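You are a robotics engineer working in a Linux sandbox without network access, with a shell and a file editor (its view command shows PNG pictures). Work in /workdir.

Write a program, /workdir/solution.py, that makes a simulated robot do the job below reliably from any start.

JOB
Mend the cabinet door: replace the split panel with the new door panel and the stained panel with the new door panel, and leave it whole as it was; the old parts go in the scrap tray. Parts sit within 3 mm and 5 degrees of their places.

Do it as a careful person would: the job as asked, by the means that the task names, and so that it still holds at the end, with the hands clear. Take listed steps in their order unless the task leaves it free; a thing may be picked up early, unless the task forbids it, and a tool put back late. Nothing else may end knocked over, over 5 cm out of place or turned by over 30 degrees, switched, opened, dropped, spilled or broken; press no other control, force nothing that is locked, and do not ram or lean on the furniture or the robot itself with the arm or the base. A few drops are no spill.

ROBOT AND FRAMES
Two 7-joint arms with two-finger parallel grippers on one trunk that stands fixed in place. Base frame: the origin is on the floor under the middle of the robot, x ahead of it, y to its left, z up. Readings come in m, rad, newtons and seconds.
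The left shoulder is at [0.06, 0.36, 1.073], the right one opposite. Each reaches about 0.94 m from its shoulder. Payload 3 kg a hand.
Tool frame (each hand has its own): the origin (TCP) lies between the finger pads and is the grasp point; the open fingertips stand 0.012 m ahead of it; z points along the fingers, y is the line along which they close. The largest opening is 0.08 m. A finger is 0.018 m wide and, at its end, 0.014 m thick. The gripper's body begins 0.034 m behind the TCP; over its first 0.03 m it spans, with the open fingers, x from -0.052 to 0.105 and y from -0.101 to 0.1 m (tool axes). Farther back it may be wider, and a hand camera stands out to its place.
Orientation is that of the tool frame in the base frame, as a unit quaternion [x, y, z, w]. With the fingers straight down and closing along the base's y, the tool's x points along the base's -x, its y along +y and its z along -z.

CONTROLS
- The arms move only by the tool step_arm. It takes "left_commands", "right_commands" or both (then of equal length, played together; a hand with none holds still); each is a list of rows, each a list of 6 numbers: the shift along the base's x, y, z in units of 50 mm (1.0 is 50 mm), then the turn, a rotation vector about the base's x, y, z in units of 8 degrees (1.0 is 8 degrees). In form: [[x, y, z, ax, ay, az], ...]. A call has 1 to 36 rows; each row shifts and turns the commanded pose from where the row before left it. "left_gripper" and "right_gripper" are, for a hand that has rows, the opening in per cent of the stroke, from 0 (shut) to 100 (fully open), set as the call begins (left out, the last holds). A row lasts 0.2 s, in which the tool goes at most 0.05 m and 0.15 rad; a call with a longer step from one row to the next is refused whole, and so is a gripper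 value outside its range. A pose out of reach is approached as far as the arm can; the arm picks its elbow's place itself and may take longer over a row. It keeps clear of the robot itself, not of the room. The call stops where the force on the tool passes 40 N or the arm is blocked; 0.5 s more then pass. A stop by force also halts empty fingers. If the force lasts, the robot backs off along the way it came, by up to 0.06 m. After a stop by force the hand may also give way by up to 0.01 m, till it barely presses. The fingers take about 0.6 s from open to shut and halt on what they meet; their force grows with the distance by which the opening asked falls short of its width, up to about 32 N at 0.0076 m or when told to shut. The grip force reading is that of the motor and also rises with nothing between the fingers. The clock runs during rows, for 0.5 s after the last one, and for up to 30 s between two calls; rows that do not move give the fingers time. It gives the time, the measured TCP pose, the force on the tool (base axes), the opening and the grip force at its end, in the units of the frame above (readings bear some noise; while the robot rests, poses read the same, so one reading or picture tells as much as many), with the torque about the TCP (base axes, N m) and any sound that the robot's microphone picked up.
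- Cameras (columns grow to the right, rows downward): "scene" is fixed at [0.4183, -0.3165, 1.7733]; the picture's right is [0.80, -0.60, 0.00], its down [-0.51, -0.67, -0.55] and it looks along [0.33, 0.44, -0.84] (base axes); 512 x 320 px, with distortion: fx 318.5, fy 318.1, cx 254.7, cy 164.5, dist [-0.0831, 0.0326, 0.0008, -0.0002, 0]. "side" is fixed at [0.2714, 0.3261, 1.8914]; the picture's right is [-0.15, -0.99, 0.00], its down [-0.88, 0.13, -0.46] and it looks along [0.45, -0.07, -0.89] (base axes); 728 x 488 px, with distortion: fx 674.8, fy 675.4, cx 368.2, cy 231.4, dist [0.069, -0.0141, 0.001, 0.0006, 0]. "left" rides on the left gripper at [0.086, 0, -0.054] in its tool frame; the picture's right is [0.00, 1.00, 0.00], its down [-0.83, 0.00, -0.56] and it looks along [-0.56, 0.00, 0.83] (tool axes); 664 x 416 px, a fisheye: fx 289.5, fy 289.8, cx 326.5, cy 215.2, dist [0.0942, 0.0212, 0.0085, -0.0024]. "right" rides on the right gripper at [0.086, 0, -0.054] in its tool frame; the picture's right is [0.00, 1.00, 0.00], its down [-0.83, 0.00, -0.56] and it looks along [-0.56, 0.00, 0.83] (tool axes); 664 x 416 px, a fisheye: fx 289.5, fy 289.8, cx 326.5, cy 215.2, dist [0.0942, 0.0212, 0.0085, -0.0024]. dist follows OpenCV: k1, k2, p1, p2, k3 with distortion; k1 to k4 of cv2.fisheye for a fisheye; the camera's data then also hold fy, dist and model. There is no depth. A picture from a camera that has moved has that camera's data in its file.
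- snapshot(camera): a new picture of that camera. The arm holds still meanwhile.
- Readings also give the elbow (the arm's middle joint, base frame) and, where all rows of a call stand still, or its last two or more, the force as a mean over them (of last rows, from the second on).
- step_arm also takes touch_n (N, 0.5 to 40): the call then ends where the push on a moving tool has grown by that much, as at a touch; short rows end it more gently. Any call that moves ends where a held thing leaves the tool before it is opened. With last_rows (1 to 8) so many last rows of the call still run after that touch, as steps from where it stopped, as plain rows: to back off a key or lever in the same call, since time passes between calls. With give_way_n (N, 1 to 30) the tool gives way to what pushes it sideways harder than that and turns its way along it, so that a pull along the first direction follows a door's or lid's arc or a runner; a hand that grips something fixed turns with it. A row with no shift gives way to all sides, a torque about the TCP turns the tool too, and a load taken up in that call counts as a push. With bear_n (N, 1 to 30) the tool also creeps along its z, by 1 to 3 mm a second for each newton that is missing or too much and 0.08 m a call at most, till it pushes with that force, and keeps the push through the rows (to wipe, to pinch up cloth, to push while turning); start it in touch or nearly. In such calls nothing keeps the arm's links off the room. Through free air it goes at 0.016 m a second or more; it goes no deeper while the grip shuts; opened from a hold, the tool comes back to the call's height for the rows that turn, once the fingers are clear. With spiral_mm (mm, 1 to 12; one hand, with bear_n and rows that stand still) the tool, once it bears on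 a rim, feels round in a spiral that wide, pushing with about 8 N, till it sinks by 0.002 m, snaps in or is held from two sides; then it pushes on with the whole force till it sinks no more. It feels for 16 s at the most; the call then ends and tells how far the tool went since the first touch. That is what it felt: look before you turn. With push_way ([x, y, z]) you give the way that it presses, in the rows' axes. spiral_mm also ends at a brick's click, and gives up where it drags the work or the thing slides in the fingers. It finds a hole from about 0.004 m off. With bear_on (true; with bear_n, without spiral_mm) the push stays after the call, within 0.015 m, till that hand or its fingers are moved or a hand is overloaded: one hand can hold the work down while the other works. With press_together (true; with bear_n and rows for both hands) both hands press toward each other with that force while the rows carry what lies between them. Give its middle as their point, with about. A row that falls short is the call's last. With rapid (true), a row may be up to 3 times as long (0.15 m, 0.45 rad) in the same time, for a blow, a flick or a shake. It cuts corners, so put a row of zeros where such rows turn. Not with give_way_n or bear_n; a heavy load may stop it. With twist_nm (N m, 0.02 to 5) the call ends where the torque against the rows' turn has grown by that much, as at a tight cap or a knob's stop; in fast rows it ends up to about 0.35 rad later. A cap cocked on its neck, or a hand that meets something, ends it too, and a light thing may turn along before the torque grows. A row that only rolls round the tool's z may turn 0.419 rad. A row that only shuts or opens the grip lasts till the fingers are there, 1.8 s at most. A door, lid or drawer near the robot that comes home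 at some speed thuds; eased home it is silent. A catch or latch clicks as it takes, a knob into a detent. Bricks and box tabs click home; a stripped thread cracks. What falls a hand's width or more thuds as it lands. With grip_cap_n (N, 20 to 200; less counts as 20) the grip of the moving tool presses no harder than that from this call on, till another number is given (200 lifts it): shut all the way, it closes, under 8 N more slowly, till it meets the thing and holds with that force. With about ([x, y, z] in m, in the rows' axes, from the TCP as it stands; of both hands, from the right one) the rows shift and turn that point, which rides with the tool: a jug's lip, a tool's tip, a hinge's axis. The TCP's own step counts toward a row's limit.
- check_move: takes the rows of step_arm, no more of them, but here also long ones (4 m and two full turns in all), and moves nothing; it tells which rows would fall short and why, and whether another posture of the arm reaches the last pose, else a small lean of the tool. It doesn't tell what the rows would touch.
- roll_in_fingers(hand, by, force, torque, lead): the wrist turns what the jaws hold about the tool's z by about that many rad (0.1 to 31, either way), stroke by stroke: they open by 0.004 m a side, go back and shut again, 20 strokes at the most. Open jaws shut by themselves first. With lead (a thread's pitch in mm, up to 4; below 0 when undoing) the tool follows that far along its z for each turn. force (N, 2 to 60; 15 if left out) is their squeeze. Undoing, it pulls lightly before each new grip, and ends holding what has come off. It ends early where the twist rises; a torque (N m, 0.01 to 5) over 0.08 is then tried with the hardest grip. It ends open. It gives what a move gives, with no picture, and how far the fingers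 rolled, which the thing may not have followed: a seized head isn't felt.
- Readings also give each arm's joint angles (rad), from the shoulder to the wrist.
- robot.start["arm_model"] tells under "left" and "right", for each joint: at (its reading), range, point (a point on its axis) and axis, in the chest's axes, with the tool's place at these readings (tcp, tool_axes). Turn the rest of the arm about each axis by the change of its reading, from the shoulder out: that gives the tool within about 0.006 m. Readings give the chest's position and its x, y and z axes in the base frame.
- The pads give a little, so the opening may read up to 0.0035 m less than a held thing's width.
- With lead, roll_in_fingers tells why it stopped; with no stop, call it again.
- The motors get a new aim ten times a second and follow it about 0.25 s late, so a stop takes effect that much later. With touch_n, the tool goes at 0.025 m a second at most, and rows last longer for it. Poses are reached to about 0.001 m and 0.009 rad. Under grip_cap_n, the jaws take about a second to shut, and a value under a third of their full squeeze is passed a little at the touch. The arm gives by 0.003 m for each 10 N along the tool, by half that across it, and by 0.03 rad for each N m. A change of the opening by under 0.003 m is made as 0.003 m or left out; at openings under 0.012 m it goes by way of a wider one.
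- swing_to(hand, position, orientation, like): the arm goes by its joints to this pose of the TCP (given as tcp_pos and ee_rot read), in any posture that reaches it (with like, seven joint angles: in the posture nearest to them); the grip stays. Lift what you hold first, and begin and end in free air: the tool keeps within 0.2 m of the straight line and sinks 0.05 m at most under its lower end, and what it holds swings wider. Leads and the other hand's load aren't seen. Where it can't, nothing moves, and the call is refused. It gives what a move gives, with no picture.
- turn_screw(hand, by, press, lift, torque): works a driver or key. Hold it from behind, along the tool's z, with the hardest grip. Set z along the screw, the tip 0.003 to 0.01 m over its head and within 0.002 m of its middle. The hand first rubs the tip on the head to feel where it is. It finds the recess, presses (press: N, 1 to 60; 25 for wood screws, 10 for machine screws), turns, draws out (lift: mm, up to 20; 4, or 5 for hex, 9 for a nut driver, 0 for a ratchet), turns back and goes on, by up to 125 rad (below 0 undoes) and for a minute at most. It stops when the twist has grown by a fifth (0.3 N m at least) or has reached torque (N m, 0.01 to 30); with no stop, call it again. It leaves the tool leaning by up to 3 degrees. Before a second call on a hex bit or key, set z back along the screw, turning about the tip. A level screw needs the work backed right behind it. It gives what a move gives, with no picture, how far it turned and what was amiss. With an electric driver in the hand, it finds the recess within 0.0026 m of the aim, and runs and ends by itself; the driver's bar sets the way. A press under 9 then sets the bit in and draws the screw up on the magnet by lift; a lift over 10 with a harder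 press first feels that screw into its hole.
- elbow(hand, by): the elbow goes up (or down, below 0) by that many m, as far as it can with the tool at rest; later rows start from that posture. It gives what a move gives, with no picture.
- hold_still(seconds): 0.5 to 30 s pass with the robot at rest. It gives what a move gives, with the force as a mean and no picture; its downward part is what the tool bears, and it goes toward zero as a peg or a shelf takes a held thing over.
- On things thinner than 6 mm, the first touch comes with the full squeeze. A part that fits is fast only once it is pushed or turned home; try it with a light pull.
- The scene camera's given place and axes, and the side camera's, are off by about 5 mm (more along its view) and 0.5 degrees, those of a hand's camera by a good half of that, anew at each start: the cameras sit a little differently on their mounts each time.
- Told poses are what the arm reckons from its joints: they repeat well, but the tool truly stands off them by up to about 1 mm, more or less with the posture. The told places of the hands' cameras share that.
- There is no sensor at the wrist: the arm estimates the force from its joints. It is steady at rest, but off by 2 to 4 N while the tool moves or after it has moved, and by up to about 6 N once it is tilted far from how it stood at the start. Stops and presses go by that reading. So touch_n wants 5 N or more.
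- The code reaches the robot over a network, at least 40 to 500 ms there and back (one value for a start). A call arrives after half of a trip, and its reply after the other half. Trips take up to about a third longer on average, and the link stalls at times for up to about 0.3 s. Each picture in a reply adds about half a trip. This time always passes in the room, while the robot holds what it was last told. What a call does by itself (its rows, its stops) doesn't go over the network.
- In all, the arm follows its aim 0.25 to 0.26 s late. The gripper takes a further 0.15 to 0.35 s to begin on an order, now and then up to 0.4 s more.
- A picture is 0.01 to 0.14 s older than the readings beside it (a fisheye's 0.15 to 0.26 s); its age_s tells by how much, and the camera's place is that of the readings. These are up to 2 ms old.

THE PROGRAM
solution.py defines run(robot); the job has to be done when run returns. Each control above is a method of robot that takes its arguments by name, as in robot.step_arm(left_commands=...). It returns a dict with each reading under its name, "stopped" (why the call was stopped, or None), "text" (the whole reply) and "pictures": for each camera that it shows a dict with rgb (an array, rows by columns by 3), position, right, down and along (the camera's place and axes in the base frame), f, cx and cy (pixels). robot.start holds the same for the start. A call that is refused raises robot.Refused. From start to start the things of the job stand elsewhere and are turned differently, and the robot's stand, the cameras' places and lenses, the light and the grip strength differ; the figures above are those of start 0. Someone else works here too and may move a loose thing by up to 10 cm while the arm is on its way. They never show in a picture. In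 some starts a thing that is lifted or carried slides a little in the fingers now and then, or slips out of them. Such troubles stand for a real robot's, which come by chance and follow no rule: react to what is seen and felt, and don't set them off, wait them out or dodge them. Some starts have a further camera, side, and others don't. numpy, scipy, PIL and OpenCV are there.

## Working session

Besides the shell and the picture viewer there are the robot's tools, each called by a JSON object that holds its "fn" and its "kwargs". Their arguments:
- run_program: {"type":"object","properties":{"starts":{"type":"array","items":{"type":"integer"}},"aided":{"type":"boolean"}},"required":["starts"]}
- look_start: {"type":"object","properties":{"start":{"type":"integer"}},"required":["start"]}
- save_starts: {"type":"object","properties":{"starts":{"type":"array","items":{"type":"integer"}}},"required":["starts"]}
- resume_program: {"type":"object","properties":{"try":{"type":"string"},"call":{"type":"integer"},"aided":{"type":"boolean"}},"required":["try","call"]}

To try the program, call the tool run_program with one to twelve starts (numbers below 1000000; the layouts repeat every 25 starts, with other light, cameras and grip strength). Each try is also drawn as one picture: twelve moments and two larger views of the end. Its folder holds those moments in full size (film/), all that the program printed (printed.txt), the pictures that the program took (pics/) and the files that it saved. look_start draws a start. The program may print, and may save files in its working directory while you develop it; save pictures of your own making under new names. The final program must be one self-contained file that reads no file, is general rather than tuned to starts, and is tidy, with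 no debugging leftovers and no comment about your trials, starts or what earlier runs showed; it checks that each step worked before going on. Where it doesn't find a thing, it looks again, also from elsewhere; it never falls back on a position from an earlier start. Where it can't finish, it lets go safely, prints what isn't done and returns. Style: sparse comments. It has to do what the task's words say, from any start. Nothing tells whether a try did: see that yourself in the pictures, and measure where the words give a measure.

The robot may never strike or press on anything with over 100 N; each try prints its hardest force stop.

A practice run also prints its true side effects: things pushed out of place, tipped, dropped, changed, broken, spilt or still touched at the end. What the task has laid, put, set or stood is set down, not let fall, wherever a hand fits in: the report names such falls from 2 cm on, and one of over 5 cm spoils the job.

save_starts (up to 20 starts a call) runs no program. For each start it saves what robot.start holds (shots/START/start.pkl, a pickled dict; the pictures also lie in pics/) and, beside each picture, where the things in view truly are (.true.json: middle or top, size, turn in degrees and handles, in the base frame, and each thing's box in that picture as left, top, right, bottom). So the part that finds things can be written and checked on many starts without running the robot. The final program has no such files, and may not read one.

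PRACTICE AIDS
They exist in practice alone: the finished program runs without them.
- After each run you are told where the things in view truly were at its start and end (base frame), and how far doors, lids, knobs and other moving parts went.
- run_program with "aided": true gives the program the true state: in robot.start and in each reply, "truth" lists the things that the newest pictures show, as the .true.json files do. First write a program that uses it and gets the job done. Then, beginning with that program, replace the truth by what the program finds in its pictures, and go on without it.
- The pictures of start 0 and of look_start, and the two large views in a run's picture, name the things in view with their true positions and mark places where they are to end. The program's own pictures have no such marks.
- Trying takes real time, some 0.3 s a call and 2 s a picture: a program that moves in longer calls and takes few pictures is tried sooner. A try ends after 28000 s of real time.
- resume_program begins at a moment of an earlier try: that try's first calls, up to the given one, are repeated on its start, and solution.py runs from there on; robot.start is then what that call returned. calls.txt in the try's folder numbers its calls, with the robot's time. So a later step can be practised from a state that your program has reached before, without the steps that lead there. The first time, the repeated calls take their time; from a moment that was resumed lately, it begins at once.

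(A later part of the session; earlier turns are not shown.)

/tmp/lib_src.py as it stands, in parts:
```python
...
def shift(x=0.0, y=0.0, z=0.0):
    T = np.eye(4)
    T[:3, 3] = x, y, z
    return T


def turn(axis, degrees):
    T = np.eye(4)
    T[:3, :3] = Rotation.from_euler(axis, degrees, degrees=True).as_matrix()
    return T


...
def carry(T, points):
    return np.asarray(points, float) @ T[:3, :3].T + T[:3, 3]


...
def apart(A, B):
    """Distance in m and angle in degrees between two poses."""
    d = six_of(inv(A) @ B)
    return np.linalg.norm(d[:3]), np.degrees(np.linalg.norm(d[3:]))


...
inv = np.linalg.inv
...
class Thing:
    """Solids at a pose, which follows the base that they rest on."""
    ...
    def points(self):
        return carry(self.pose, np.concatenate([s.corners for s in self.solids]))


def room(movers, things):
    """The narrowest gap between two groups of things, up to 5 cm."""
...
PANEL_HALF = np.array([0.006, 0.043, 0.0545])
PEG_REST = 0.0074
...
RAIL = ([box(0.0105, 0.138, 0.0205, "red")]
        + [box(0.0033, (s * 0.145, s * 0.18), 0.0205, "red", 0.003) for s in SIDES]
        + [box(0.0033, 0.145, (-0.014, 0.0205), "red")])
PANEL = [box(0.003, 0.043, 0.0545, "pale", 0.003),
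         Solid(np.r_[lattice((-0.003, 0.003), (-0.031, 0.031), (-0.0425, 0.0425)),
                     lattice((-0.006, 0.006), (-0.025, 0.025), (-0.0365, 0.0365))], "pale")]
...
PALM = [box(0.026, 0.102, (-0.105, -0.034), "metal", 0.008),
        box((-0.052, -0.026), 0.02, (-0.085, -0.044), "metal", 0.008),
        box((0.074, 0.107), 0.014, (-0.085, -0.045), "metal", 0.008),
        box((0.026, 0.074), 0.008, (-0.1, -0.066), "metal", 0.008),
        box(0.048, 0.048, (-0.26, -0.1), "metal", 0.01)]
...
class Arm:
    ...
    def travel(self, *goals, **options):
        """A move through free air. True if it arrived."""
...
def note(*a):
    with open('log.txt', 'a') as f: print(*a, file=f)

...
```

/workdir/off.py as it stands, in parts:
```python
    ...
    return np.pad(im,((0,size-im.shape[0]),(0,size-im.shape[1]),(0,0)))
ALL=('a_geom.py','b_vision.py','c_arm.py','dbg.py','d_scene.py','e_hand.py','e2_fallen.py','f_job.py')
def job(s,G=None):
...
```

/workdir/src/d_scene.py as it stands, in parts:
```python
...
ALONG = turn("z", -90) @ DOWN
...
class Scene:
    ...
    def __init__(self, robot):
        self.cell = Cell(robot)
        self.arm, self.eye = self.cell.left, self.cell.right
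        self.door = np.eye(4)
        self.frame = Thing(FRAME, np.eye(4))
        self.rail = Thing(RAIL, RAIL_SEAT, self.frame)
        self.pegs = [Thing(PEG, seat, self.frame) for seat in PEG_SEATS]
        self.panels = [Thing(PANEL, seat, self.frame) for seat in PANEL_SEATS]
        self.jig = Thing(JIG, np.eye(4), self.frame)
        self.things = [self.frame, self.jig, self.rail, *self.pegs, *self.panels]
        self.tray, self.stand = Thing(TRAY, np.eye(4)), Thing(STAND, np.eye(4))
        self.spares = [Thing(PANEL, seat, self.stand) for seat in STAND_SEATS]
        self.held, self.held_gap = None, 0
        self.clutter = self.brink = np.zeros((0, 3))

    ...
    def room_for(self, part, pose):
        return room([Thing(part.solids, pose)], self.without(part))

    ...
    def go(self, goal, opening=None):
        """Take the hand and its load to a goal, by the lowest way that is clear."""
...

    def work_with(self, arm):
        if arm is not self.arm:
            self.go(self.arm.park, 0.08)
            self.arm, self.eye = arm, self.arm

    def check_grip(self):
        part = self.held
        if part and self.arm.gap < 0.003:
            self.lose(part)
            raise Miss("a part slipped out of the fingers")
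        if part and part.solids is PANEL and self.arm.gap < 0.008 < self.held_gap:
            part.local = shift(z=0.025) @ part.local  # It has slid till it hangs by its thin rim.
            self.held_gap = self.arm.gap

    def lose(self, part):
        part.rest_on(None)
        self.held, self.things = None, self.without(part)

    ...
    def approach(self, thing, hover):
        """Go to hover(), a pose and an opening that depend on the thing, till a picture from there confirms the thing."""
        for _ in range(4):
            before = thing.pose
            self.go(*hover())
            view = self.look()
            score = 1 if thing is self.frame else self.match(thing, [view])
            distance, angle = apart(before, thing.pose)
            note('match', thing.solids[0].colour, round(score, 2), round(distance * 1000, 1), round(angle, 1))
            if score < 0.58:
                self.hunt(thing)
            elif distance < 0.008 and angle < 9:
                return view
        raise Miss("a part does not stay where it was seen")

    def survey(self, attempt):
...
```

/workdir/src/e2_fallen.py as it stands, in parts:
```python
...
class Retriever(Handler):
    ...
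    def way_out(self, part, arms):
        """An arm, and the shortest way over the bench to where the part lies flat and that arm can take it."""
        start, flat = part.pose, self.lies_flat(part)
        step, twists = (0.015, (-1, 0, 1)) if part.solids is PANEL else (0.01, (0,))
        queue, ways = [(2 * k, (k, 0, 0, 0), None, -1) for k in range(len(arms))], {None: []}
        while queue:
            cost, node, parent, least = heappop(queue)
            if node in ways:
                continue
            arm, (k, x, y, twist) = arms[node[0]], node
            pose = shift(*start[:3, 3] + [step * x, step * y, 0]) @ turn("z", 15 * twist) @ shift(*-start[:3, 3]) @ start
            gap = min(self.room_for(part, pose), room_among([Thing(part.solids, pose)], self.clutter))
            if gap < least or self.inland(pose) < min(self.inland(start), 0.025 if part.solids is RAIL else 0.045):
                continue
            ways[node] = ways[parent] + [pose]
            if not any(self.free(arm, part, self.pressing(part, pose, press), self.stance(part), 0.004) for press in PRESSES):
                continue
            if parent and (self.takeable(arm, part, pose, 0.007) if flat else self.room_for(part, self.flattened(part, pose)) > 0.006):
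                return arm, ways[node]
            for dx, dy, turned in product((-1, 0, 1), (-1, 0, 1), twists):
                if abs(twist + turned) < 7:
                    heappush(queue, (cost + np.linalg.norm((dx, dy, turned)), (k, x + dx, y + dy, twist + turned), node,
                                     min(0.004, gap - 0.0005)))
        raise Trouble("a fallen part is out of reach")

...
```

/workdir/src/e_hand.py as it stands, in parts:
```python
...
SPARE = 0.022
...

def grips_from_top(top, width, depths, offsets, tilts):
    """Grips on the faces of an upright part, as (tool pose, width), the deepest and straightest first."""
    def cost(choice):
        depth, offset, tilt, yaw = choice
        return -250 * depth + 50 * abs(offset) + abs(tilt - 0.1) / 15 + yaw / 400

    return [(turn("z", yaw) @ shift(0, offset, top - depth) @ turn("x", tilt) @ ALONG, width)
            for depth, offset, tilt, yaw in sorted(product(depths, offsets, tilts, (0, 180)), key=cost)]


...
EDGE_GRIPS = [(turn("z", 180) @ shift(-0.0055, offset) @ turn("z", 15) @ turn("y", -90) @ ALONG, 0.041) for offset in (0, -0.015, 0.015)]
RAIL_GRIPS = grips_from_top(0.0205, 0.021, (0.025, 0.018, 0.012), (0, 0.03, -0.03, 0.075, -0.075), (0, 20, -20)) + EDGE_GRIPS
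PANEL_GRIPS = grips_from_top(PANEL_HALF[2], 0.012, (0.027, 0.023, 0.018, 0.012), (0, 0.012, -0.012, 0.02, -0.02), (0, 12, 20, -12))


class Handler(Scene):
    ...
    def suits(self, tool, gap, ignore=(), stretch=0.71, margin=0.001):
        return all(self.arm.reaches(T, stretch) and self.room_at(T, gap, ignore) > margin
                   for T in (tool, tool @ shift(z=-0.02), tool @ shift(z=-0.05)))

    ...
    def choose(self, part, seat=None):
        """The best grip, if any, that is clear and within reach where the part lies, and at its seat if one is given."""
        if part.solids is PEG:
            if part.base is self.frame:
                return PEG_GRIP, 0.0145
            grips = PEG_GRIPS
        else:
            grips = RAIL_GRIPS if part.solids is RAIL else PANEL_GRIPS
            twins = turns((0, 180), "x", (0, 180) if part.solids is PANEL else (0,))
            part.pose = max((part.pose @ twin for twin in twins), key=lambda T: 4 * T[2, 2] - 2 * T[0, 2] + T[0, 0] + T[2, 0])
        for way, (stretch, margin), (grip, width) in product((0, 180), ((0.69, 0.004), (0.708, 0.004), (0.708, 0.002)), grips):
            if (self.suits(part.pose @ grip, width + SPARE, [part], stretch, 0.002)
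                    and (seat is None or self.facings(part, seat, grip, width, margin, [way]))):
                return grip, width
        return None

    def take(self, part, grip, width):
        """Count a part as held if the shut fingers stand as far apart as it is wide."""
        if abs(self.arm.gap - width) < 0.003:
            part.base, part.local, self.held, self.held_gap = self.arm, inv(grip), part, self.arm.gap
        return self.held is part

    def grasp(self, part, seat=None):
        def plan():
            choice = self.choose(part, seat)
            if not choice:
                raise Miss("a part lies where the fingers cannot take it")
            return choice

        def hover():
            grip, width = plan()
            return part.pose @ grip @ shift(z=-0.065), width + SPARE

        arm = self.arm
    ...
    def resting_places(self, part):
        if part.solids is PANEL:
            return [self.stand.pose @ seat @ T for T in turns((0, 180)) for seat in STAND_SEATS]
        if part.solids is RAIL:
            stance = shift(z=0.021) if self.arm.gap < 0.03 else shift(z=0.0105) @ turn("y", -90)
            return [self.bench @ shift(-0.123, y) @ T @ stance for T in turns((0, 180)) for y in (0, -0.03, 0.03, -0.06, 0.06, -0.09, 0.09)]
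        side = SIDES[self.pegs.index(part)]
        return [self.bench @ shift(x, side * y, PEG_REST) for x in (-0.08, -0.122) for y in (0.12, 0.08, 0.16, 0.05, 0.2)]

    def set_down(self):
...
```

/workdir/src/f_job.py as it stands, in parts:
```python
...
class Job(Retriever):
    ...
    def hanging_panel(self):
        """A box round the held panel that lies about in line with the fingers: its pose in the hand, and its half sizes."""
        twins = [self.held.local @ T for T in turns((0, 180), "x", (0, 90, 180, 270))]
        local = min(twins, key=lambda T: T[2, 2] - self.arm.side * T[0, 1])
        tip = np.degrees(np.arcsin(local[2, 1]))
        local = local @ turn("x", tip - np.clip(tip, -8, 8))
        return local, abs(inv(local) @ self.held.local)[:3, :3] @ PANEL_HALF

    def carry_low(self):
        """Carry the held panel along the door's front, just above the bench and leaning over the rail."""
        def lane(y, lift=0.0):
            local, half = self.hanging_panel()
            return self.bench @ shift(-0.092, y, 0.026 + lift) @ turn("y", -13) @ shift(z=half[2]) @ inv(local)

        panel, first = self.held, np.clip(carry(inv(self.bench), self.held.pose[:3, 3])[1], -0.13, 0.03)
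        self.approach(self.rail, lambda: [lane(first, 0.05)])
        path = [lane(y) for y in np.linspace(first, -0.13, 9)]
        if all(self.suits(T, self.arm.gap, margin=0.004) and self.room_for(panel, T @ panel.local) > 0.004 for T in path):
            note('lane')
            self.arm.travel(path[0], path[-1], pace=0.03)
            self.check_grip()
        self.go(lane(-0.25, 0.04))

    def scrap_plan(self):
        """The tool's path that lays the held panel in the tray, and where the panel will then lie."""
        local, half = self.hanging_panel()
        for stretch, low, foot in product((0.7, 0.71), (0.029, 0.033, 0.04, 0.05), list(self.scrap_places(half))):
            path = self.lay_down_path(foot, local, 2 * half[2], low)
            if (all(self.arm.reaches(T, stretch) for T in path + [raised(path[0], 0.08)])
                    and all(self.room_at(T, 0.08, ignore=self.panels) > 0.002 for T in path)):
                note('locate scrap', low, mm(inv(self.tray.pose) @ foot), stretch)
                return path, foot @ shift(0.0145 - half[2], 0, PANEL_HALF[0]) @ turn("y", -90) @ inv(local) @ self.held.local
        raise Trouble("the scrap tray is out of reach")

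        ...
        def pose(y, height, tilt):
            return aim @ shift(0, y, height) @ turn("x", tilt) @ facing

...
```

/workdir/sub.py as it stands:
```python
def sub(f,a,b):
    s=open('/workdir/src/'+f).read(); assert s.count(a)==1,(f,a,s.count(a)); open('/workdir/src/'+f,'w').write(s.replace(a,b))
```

```bash
cd /workdir; python3 - <<'E'
from sub import sub
sub('e_hand.py','''def grips_from_top(top, width, depths, offsets, tilts):
    """Grips on the faces of an upright part, as (tool pose, width), the deepest and straightest first."""
''','''def grips_from_top(solids, width, depths, offsets, tilts, tip=0):
    """Grips on the faces of an upright part, as (tool pose, width), the deepest and straightest first."""
''')
sub('e_hand.py','''    return [(turn("z", yaw) @ shift(0, offset, top - depth) @ turn("x", tilt) @ ALONG, width)
            for depth, offset, tilt, yaw in sorted(product(depths, offsets, tilts, (0, 180)), key=cost)]
''','''    part = Thing(solids, turn("x", tip))
    grips = [turn("z", yaw) @ shift(0, offset, part.points()[:, 2].max() - depth) @ turn("x", tilt) @ ALONG
             for depth, offset, tilt, yaw in sorted(product(depths, offsets, tilts, (0, 180)), key=cost)]
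    return [(inv(part.pose) @ grip, width) for grip in grips if room([Thing(PALM, grip)], [part]) > 0.0015]
''')
sub('e_hand.py','''grips_from_top(0.0205, 0.021, (0.025, 0.018, 0.012), (0, 0.03, -0.03, 0.075, -0.075), (0, 20, -20))''','''grips_from_top(RAIL, 0.021, (0.025, 0.018, 0.012), (0, 0.03, -0.03, 0.075, -0.075), (0, 20))''')
sub('e_hand.py','''PANEL_GRIPS = grips_from_top(PANEL_HALF[2], 0.012, (0.027, 0.023, 0.018, 0.012), (0, 0.012, -0.012, 0.02, -0.02), (0, 12, 20, -12))
''','''PANEL_GRIPS = grips_from_top(PANEL, 0.012, (0.027, 0.023, 0.018, 0.012), (0, 0.012, -0.012, 0.02, -0.02), (0, 12, 20, -12))
CROSS_GRIPS = [grip for tip in (90, -90) for grip in grips_from_top(PANEL, 0.012, (0.025, 0.018), (0, 0.025, -0.025), (0,), tip)]
''')
sub('e_hand.py','''RAIL_GRIPS if part.solids is RAIL else PANEL_GRIPS
''','''RAIL_GRIPS if part.solids is RAIL else PANEL_GRIPS + CROSS_GRIPS
''')
sub('e_hand.py','''        for way, (stretch, margin), (grip, width) in product((0, 180), ((0.69, 0.004), (0.708, 0.004), (0.708, 0.002)), grips):
            if (self.suits(part.pose @ grip, width + SPARE, [part], stretch, 0.002)
''','''        limits = (0.69, 0.004), (0.708, 0.004), (0.708, 0.002)
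        for again, way, (stretch, margin), (grip, width) in product((False, True), (0, 180), limits, grips):
            if (again == any(grip is other for other in self.blocked) and self.suits(part.pose @ grip, width + SPARE, [part], stretch, 0.002)
''')
sub('e_hand.py','''            part.base, part.local, self.held, self.held_gap = self.arm, inv(grip), part, self.arm.gap
''','''            part.base, part.local, self.held, self.held_gap = self.arm, inv(grip), part, self.arm.gap
            self.blocked = []
''')
sub('e_hand.py','''        grip, width = plan()
        tool = part.pose @ grip
''','''        self.realign(*hover())
        grip, width = plan()
        tool = part.pose @ grip
''')
sub('e_hand.py','''                self.lose(part)
        arm.grip(width + SPARE)
''','''                self.lose(part)
        else:
            self.blocked.append(grip)
        arm.grip(width + SPARE)
''')
sub('d_scene.py','''        self.held, self.held_gap = None, 0
''','''        self.held, self.held_gap, self.blocked = None, 0, []
''')
sub('d_scene.py','''    def work_with(self, arm):
''','''    def realign(self, goal, opening=None):
        """Go to a goal unless the hand is about there."""
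        distance, angle = apart(self.arm.aim, goal)
        if distance > 0.012 or angle > 10:
            self.go(goal, opening)

    def work_with(self, arm):
''')
sub('d_scene.py','''            elif distance < 0.008 and angle < 9:
                return view
''','''            elif distance < 0.008 and angle < 9:
                self.realign(*hover())
                return view
''')
sub('e_hand.py','''        return [self.bench @ shift(x, side * y, PEG_REST) for x in (-0.08, -0.122) for y in (0.12, 0.08, 0.16, 0.05, 0.2)]
''','''        spots = [(-0.097, 0.225), (-0.115, 0.225), (-0.097, 0.26)] + list(product((-0.08, -0.122), (0.16, 0.12, 0.08, 0.05, 0.2)))
        return [self.bench @ shift(x, side * y, PEG_REST) for x, y in spots]
''')
sub('e2_fallen.py','''0.025 if part.solids is RAIL else 0.045''','''0.025 if part.solids is RAIL else 0.035''')
s=open('src/f_job.py').read()
a=s.index('    def carry_low(self):'); b=s.index('    def scrap_plan(self):')
s=s[:a]+'''    def carry_low(self):
        """Carry the held panel along the door's front, just above the bench and behind the rail."""
        def lane(y, height):
            local, half = self.hanging_panel()
            return self.bench @ shift(-0.092, y, height) @ turn("y", -13) @ shift(z=half[2]) @ inv(local)

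        panel, first = self.held, np.clip(carry(inv(self.bench), self.held.pose[:3, 3])[1], -0.11, 0.03)
        self.approach(self.rail, lambda: [lane(first, 0.065)])
        for height in 0.012, 0.026:
            path = [lane(y, height) for y in np.linspace(first, -0.11, 9)]
            if all(self.suits(T, self.arm.gap, margin=0.004) and self.room_for(panel, T @ panel.local) > 0.004 for T in path):
                note('lane', height)
                self.arm.travel(path[0], path[-1], pace=0.03)
                self.check_grip()
                break
        self.go(lane(-0.25, 0.066))

'''+s[b:]
open('src/f_job.py','w').write(s)
E
cat /tmp/t16b.py
```

```text
import sys,time; sys.path.insert(0,'/workdir')
from off import *
G=None
def gs(g): m=mm(g@inv(ALONG)); R=(g@inv(ALONG))[:3,:3]; return 'd%.0f y%.0f t%.0f %s'%(54.5-m[2],m[1],np.degrees(np.arcsin(R[1,2])),'F' if R[0,0]<0 else '')
for s in range(25):
    G,J=job(s,G); globals().update({k:v for k,v in G.items() if not k.startswith('__')})
    out=[]; t0=time.time()
    if s==0: print(mm(J.choose(J.rail)[0]), mm(J.choose(J.pegs[0])[0]), J.clear_height(J.rail,J.rail.pose))
    J.rail.base=None; J.rail.pose=J.bench@shift(-.123,0,.021)
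    for g,y in zip(J.pegs,(.12,-.12)): g.base=None; g.pose=J.bench@shift(-.08,y,.0074)
    for i,q in zip((0,1),sorted(J.spares,key=lambda p:p.pose[0,3])):
        p=J.panels[i]; grip,w=J.choose(p)
        if s==0: out.append(gs(grip))
        p.base,p.local,J.held=J.arm,inv(grip),p
        try:
            path,foot=J.scrap_plan(); out.append('tray%s'%mm(inv(J.tray.pose)@foot)[[0,1,5]].round().astype(int)+' low %.0f'%(1000*(path[-2][2,3]-foot[2,3])))
            p.base=J.tray; p.pose=foot
        except Trouble as t: out.append('FAIL'); p.base=J.tray; p.pose=J.tray.pose
        J.held=None
        try:
            g,w=J.choose(q,PANEL_SEATS[i]); out.append(gs(g)+' %.3f %.0f f%s'%(*J.arm.posture(q.pose@g),[int(T[0,0]) for T in J.facings(q,PANEL_SEATS[i],g,w)])); q.base=J.frame; q.local=PANEL_SEATS[i]
        except Trouble as t: out.append('FAIL')
    if s==0: print(mm(J.choose(J.rail,RAIL_SEAT)[0])); J.rail.pose=J.door@RAIL_SEAT; print(mm(J.choose(J.pegs[0])[0]))
    print(s,' | '.join(out),'%.1fs'%(time.time()-t0))
```

```bash
cd /workdir && cat mk.sh clean.sh && wc -l src/*.py && ./mk.sh && python3 -m py_compile solution.py && echo ok
```

```text
./build.sh a_geom.py b_vision.py c_arm.py dbg.py d_scene.py e_hand.py e2_fallen.py f_job.py "$@"
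#!/bin/bash
# final build: no dbg, no notes
cd /workdir/src; cat a_geom.py b_vision.py c_arm.py d_scene.py e_hand.py e2_fallen.py f_job.py | grep -v '^\s*note(' > ../solution.py; python3 -m py_compile ../solution.py; grep -n 'note(\|mm(' ../solution.py; wc -l ../solution.py
  241 src/a_geom.py
  293 src/b_vision.py
  132 src/c_arm.py
  302 src/d_scene.py
   30 src/dbg.py
  258 src/e2_fallen.py
  194 src/e_hand.py
  343 src/f_job.py
   15 src/t_survey.py
    3 src/z_cfg.py
   17 src/z_dev.py
   40 src/z_drop.py
 1868 total
ok
```

```bash
cd /workdir && cat src/a_geom.py src/c_arm.py src/dbg.py
```

```text
"""Mend the panelled cabinet door.

The left arm draws the pegs, lifts the top rail off, swaps the damaged panels and closes
the door again. The right hand serves as a second camera. Every part is located by fitting
its outline to the hand cameras' pictures.
"""
from contextlib import suppress
from heapq import heappop, heappush
from itertools import product, takewhile

import cv2
import numpy as np
from scipy.ndimage import minimum_filter
from scipy.spatial import ConvexHull
from scipy.spatial.transform import Rotation


class Trouble(Exception):
    """A step that cannot be carried out."""


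class Miss(Trouble):
    """A step that went wrong and may be tried again."""


# ---------------------------------------------------------------- geometry

def shift(x=0.0, y=0.0, z=0.0):
    T = np.eye(4)
    T[:3, 3] = x, y, z
    return T


def turn(axis, degrees):
    T = np.eye(4)
    T[:3, :3] = Rotation.from_euler(axis, degrees, degrees=True).as_matrix()
    return T


def nudge(six):
    T = shift(*six[:3])
    T[:3, :3] = Rotation.from_rotvec(six[3:]).as_matrix()
    return T


def six_of(T):
    return np.r_[T[:3, 3], Rotation.from_matrix(T[:3, :3]).as_rotvec()]


def carry(T, points):
    return np.asarray(points, float) @ T[:3, :3].T + T[:3, 3]


def unit(v):
    return v / (np.linalg.norm(v, axis=-1, keepdims=True) + 1e-12)


def heading(T):
    return np.degrees(np.arctan2(T[1, 0], T[0, 0]))


def level(T):
    return shift(*T[:3, 3]) @ turn("z", heading(T))


def raised(T, by):
    return shift(z=by) @ T


def blend(A, B, share):
    T = A @ nudge(np.r_[0, 0, 0, share * six_of(inv(A) @ B)[3:]])
    T[:3, 3] += share * (B[:3, 3] - A[:3, 3])
    return T


def apart(A, B):
    """Distance in m and angle in degrees between two poses."""
    d = six_of(inv(A) @ B)
    return np.linalg.norm(d[:3]), np.degrees(np.linalg.norm(d[3:]))


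def wiggle(start, goal, first, second):
    """Poses from start to goal, three times round an ellipse with the two given half axes."""
    turns = np.linspace(0, 6 * np.pi, 23)[1:-1]
    return [shift(*np.cos(a) * np.array(first) + np.sin(a) * np.array(second)) @ blend(start, goal, a / (6 * np.pi))
            for a in turns] + [goal]


def lattice(*axes):
    return np.array(list(product(*[np.atleast_1d(a) for a in axes])), float)


inv = np.linalg.inv


class Solid:
    """A convex body of one colour."""

    def __init__(self, corners, colour, spacing=0.004):
        self.corners, self.colour = np.asarray(corners, float), colour
        hull = ConvexHull(self.corners)
        self.planes = np.unique(hull.equations.round(7), axis=0)
        self.middle = self.corners.mean(0)
        self.radius = np.linalg.norm(self.corners - self.middle, axis=1).max()
        rows = []
        for i, others in enumerate(hull.neighbors):
            for j in others[others > i]:
                m, n = hull.equations[[i, j], :3]
                if m @ n < 0.9999:
                    a, b = self.corners[np.intersect1d(hull.simplices[i], hull.simplices[j])]
                    count = int(np.ceil(np.linalg.norm(b - a) / spacing))
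                    rows += [[a + (b - a) * (k + 0.5) / count, unit(b - a), m, n] for k in range(count)]
        self.edges = np.array(rows)

    def outside(self, points):
        return (points @ self.planes[:, :3].T + self.planes[:, 3]).max(-1)

    def hit(self, origin, rays):
        slope = rays @ self.planes[:, :3].T
        t = -(self.planes[:, :3] @ origin + self.planes[:, 3]) / np.where(slope == 0, 1e-12, slope)
        enter = np.where(slope < 0, t, 0).max(1)
        return np.where((0 < enter) & (enter < np.where(slope >= 0, t, np.inf).min(1)), enter, np.inf)


def box(x, y, z, colour, spacing=0.004):
    spans = [(-s, s) if np.isscalar(s) else s for s in (x, y, z)]
    return Solid(lattice(*spans), colour, spacing)


def lathe(profile, colour):
    angles = np.arange(12) * np.pi / 6 + np.pi / 12
    return Solid([(x, r * np.cos(a), r * np.sin(a)) for x, r in profile for a in angles], colour, 0.002)


class Thing:
    """Solids at a pose, which follows the base that they rest on."""

    def __init__(self, solids, local, base=None):
        self.solids, self.local, self.base = solids, local, base

    @property
    def pose(self):
        return self.local if self.base is None else self.base.pose @ self.local

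    @pose.setter
    def pose(self, pose):
        self.local = pose if self.base is None else inv(self.base.pose) @ pose

    def rest_on(self, base):
        self.base, self.pose = base, self.pose

    def points(self):
        return carry(self.pose, np.concatenate([s.corners for s in self.solids]))


def room(movers, things):
    """The narrowest gap between two groups of things, up to 5 cm."""
    least = 0.05
    for a, b in product(movers, things):
        into_b = inv(b.pose) @ a.pose
        for s, t in product(a.solids, b.solids):
            if t.outside(carry(into_b, s.middle)) - s.radius < least and s.outside(carry(inv(into_b), t.middle)) - t.radius < least:
                least = min(least, t.outside(carry(into_b, s.edges[:, 0])).min(),
                            s.outside(carry(inv(into_b), t.edges[:, 0])).min())
    return least


def room_among(things, points):
    return min(s.outside(carry(inv(t.pose), points)).min(initial=0.05) for t in things for s in t.solids)


# The parts' own axes: x through the door (away from the robot), y along it, z up.
SIDES = (1, -1)
PITCH = 0.1013
TABLE_Z = -0.102
RAIL_SEAT = shift(z=0.069)
PANEL_SEATS = [shift(0, k * PITCH, -0.0005) for k in (1, 0, -1)]
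PEG_SEATS = [shift(-0.0105, s * 0.159, 0.069) for s in SIDES]
PANEL_HALF = np.array([0.006, 0.043, 0.0545])
PEG_REST = 0.0074

CHEEKS = [(0.0035, 0.0105), (-0.0105, -0.0035)]
FRAME = ([box(c, (s * 0.138, s * 0.18), (-0.09, 0.0893), "red") for c in CHEEKS for s in SIDES]
         + [box(c, (s * 0.0367, s * 0.0647), (-0.048, 0.0473), "red") for c in CHEEKS for s in SIDES]
         + [box(c, 0.138, (-0.09, -0.048), "red") for c in CHEEKS]
         + [box(0.0035, (s * 0.145, s * 0.18), (-0.09, 0.048), "red") for s in SIDES]
         + [box(0.0033, (s * 0.0437, s * 0.0577), (-0.054, 0.0533), "red") for s in SIDES]
         + [box(0.0035, 0.145, (-0.09, -0.055), "red")])
JIG = ([box(0.052, 0.2, (TABLE_Z, -0.09), "jig", 0.01)]
       + [box(0.048, (s * 0.095, s * 0.2), (-0.09, -0.06), "jig", 0.01) for s in SIDES])
RAIL = ([box(0.0105, 0.138, 0.0205, "red")]
        + [box(0.0033, (s * 0.145, s * 0.18), 0.0205, "red", 0.003) for s in SIDES]
        + [box(0.0033, 0.145, (-0.014, 0.0205), "red")])
PANEL = [box(0.003, 0.043, 0.0545, "pale", 0.003),
         Solid(np.r_[lattice((-0.003, 0.003), (-0.031, 0.031), (-0.0425, 0.0425)),
                     lattice((-0.006, 0.006), (-0.025, 0.025), (-0.0365, 0.0365))], "pale")]
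PEG = [lathe([(-0.0195, 0.0044), (-0.0155, 0.0077), (-0.0007, 0.0077), (0, 0.007)], "brown"),
       lathe([(0, 0.004), (0.0185, 0.004), (0.0205, 0.003)], "brown")]
STAND = [box(x, 0.055, (0, 0.048), "tan") for x in ((-0.055, -0.037), 0.023, (0.037, 0.055))]
STAND_SEATS = [shift(x, 0, 0.0625) for x in (-0.03, 0.03)]
TRAY = ([box((s * 0.082, s * 0.09), 0.108, (0, 0.035), "tray") for s in SIDES]
        + [box(0.09, (s * 0.1, s * 0.108), (0, 0.035), "tray") for s in SIDES]
        + [box(0.09, 0.108, (0, 0.006), "tray")])
TRAY_FLOOR = 0.006
BENCH_EDGE = -0.16
BENCH = [box((BENCH_EDGE, 0.4), 0.8, (-0.05, 0), "bench", 0.02)]

PAD_X, PAD_Z = (-0.0095, 0.0085), (-0.0045, 0.0104)
FINGERS = [[box(PAD_X, (0, s * 0.0092), PAD_Z, "black", 0.002),
            box(PAD_X, (s * 0.0092, s * 0.0145), PAD_Z, "metal"),
            Solid(np.r_[lattice(PAD_X, (s * 0.0092, s * 0.0145), PAD_Z[0]),
                        lattice((-0.0125, 0.0125), (s * 0.018, s * 0.03), -0.034)], "metal")] for s in SIDES]
PALM = [box(0.026, 0.102, (-0.105, -0.034), "metal", 0.008),
        box((-0.052, -0.026), 0.02, (-0.085, -0.044), "metal", 0.008),
        box((0.074, 0.107), 0.014, (-0.085, -0.045), "metal", 0.008),
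        box((0.026, 0.074), 0.008, (-0.1, -0.066), "metal", 0.008),
        box(0.048, 0.048, (-0.26, -0.1), "metal", 0.01)]
# The wrist's axes: x towards the shoulder, z away from the hand.
WRIST = [Solid([(x, y, z) for x, z in ((-0.045, -0.049), (0.11, -0.049), (0.2, 0), (0.2, 0.09), (-0.045, 0.06))
                for y in (-0.06, 0.13)], "metal", 0.02)]
DOWN = turn("y", 180)
CAMERA = shift(0.0862, 0, -0.0541) @ turn("y", -34.25) @ turn("z", 90)


def hand_things(tool, gap):
    return [Thing(f, tool @ shift(y=s * gap / 2)) for f, s in zip(FINGERS, SIDES)] + [Thing(PALM, tool)]


def cast(origin, rays, things):
    """Range and colour of the first solid that each ray meets."""
    ranges, colours = np.full(len(rays), np.inf), np.full(len(rays), "", "U8")
    for thing in things:
        back = inv(thing.pose)
        start, local = carry(back, origin), rays @ back[:3, :3].T
        for solid in thing.solids:
            towards = solid.middle - start
            near = np.flatnonzero(towards @ towards - (local @ towards) ** 2 < solid.radius ** 2)
            t = solid.hit(start, local[near])
            first = t < ranges[near]
            ranges[near[first]], colours[near[first]] = t[first], solid.colour
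    return ranges, colours


# ---------------------------------------------------------------- arms

def on_its_side(tool):
    return abs(tool[2, 1]) > 0.9


def hanging(tool):
    """The pose from which a hand comes on to its side by a plain pitch, which bends the wrist the right way."""
    return shift(*tool[:3, 3]) @ turn("y", 90 * on_its_side(tool)) @ shift(*-tool[:3, 3]) @ tool


class Arm:
    def __init__(self, cell, name, side):
        self.cell, self.name, self.side = cell, name, side
        self.update()
        self.aim = self.pose
        self.mount = Thing([], np.eye(4))
        self.shoulder = np.array([0.06, side * 0.36, 1.073])
        self.park = shift(0.36, side * 0.26, 1.12) @ turn("z", -side * 20) @ turn("y", -20) @ DOWN

    def update(self):
        position, quaternion, gap, force = (np.array(self.cell.reply[f"{self.name}_{key}"], float)
                                            for key in ("tcp_pos", "ee_rot", "finger_gap", "contact_force"))
        self.pose, self.gap, self.force = shift(*position), float(gap), force
        self.pose[:3, :3] = Rotation.from_quat(quaternion).as_matrix()

    def posture(self, tool):
        """How far the wrist is from the shoulder, and the last joint's angle, at a tool pose."""
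        x, y, z = carry(inv(hanging(tool)), self.shoulder)
        return np.hypot(np.hypot(x, y) - 0.088, z + 0.207), (self.side * np.degrees(np.arctan2(y, x)) + 225) % 360 - 225

    def body(self, tool, gap):
        """The hand and the wrist at a tool pose."""
        wrist = tool @ shift(z=-0.207) @ turn("z", self.side * self.posture(tool)[1]) @ turn("x", 180)
        return hand_things(tool, gap) + [Thing(WRIST, wrist)]

    def reaches(self, tool, stretch=0.7):
        distance, angle = self.posture(tool)
        return distance < stretch and -195 < angle < 108 and hanging(tool)[2, 2] < 0.1

    def route(self, start, goals):
        """The poses from start on, with long turns split so that the wrist keeps off its stop."""
        poses = [start]
        for goal in goals:
            last = poses[-1]
            swing = self.side * (self.posture(goal)[1] - self.posture(last)[1])
            pitched = on_its_side(last) != on_its_side(goal)
            if pitched and on_its_side(last):
                poses.append(hanging(last))
            if abs(swing) > 120:
                poses.append(blend(hanging(last) @ turn("z", -swing / 2), hanging(goal) @ turn("z", swing / 2), 0.5))
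            if pitched and on_its_side(goal):
                poses.append(hanging(goal))
            poses.append(goal)
        return poses

    def rows(self, start, goal, pace):
        way = goal[:3, 3] - start[:3, 3]
        spin = Rotation.from_matrix(goal[:3, :3] @ start[:3, :3].T).as_rotvec()
        need = max(np.linalg.norm(way) / pace, np.linalg.norm(spin) / 0.13, 1e-6)
        shares = np.ones(int(np.ceil(need - 1e-9)))
        if pace > 0.01 and need > 1.5:
            shares = np.r_[0.4, np.ones(int(np.ceil(need - 0.6))), 0.4]
        return np.outer(shares / shares.sum(), np.r_[way / 0.05, np.degrees(spin) / 8])

    def move(self, *goals, pace=0.04, opening=None, wait=0, **options):
        """Go through the goals at pace m a row. True if nothing stopped the arm."""
        poses = self.route(self.aim, goals)
        rows = np.concatenate([self.rows(a, b, pace) for a, b in zip(poses, poses[1:])] + [np.zeros((wait, 6))])
        if opening is not None:
            options[f"{self.name}_gripper"] = float(np.clip(opening / 0.08 * 100, 0, 100))
        for part in np.array_split(rows, (len(rows) + 35) // 36):
            reply = self.cell.call("step_arm", **{f"{self.name}_commands": part.tolist()}, **options)
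            self.update()
            if reply["stopped"]:
                self.aim = self.pose
                return False
        self.aim = poses[-1]
        return True

    def travel(self, *goals, **options):
        """A move through free air. True if it arrived."""
        for _ in range(3):
            if not self.move(*goals, wait=1, **options):
                return False
            distance, angle = apart(self.pose, self.aim)
            if np.linalg.norm(self.force) > 12:
                return False
            if distance < 0.0015 and angle < 0.6:
                self.aim = blend(self.aim, self.pose, 0.5)
                return True
            self.aim, goals = self.pose, goals[-1:]
        return distance < 0.004 and angle < 2

    def back_off(self):
        """Leave a place where the arm was held up, and unbend a wrist that has gone over backwards."""
        backwards = self.cell.reply[f"{self.name}_joint angles"][5] < -0.5
        self.move(raised(self.aim, 0.03), pace=0.01)
        if backwards:
            ahead, facing = shift(0.55, self.shoulder[1], 1.04), turn("z", heading(self.pose)) @ turn("x", 180)
            for goal in shift(0.54 - self.pose[0, 3], 0, 0.03) @ self.pose, ahead @ turn("y", -45) @ facing, ahead @ facing:
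                self.aim = self.pose
                self.move(goal, pace=0.02)

    def heard(self, sound):
        return any(sound in line for line in self.cell.reply["text"].splitlines() if line.startswith("heard"))

    def grip(self, opening):
        self.move(opening=opening, wait=4)
        return self.gap

    def look(self):
        picture = self.cell.call("snapshot", camera=self.name)["pictures"][self.name]
        other = self.cell.right if self is self.cell.left else self.cell.left
        view = View(picture, self.mount, self.gap, hand_things(other.pose, other.gap))
        self.pose = view.tool
        return view


class Cell:
    def __init__(self, robot):
        self.robot, self.reply = robot, robot.start
        self.left, self.right = Arm(self, "left", 1), Arm(self, "right", -1)

    def call(self, control, **arguments):
        try:
            self.reply = {**self.reply, **getattr(self.robot, control)(**arguments)}
        except self.robot.Refused as refusal:
            raise Trouble(f"the robot refused a call ({refusal})")
        return self.reply


# ---- development only
import pickle as _pk, sys as _sys, os as _os
_LOG = []
def note(*a):
    with open('log.txt', 'a') as f: print(*a, file=f)

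_call = Cell.call
def _dbg_call(self, control, **a):
    r = _call(self, control, **a)
    fr = _sys._getframe(1); names = []
    while fr and len(names) < 6:
        n = fr.f_code.co_name
        if n not in ('call', 'run', '<listcomp>'): names.append('%s:%d' % (n, fr.f_lineno) if len(names) else n)
        if n == 'run': break
        fr = fr.f_back
    e = dict(r); e['where'] = names; e['control'] = control; e['args'] = a
    e['mounts'] = (self.left.mount.pose.copy(), self.right.mount.pose.copy())
    with open('log.pkl', 'ab') as f: _pk.dump(e, f)
    _LOG.append(1)
    if control != 'snapshot':
        h = 'right' if 'right_commands' in a or a.get('hand') == 'right' else 'left'
        extra = [l[:110] for l in r['text'].split('\n') if not l.startswith(('left', 'right', 'chest', 'clock', 'stops so'))]
        note('#%d %.0fs' % (len(_LOG), r['clock']), '<'.join(names[1:4]), h[0], r[h + '_tcp_pos'], 'F', r[h + '_contact_force'], 'g', r[h + '_finger_gap'], *extra)
    return r
Cell.call = _dbg_call
np.set_printoptions(suppress=True, linewidth=200)
def mm(T):
    s = six_of(T); return np.r_[s[:3] * 1000, np.degrees(s[3:])].round(1)
```

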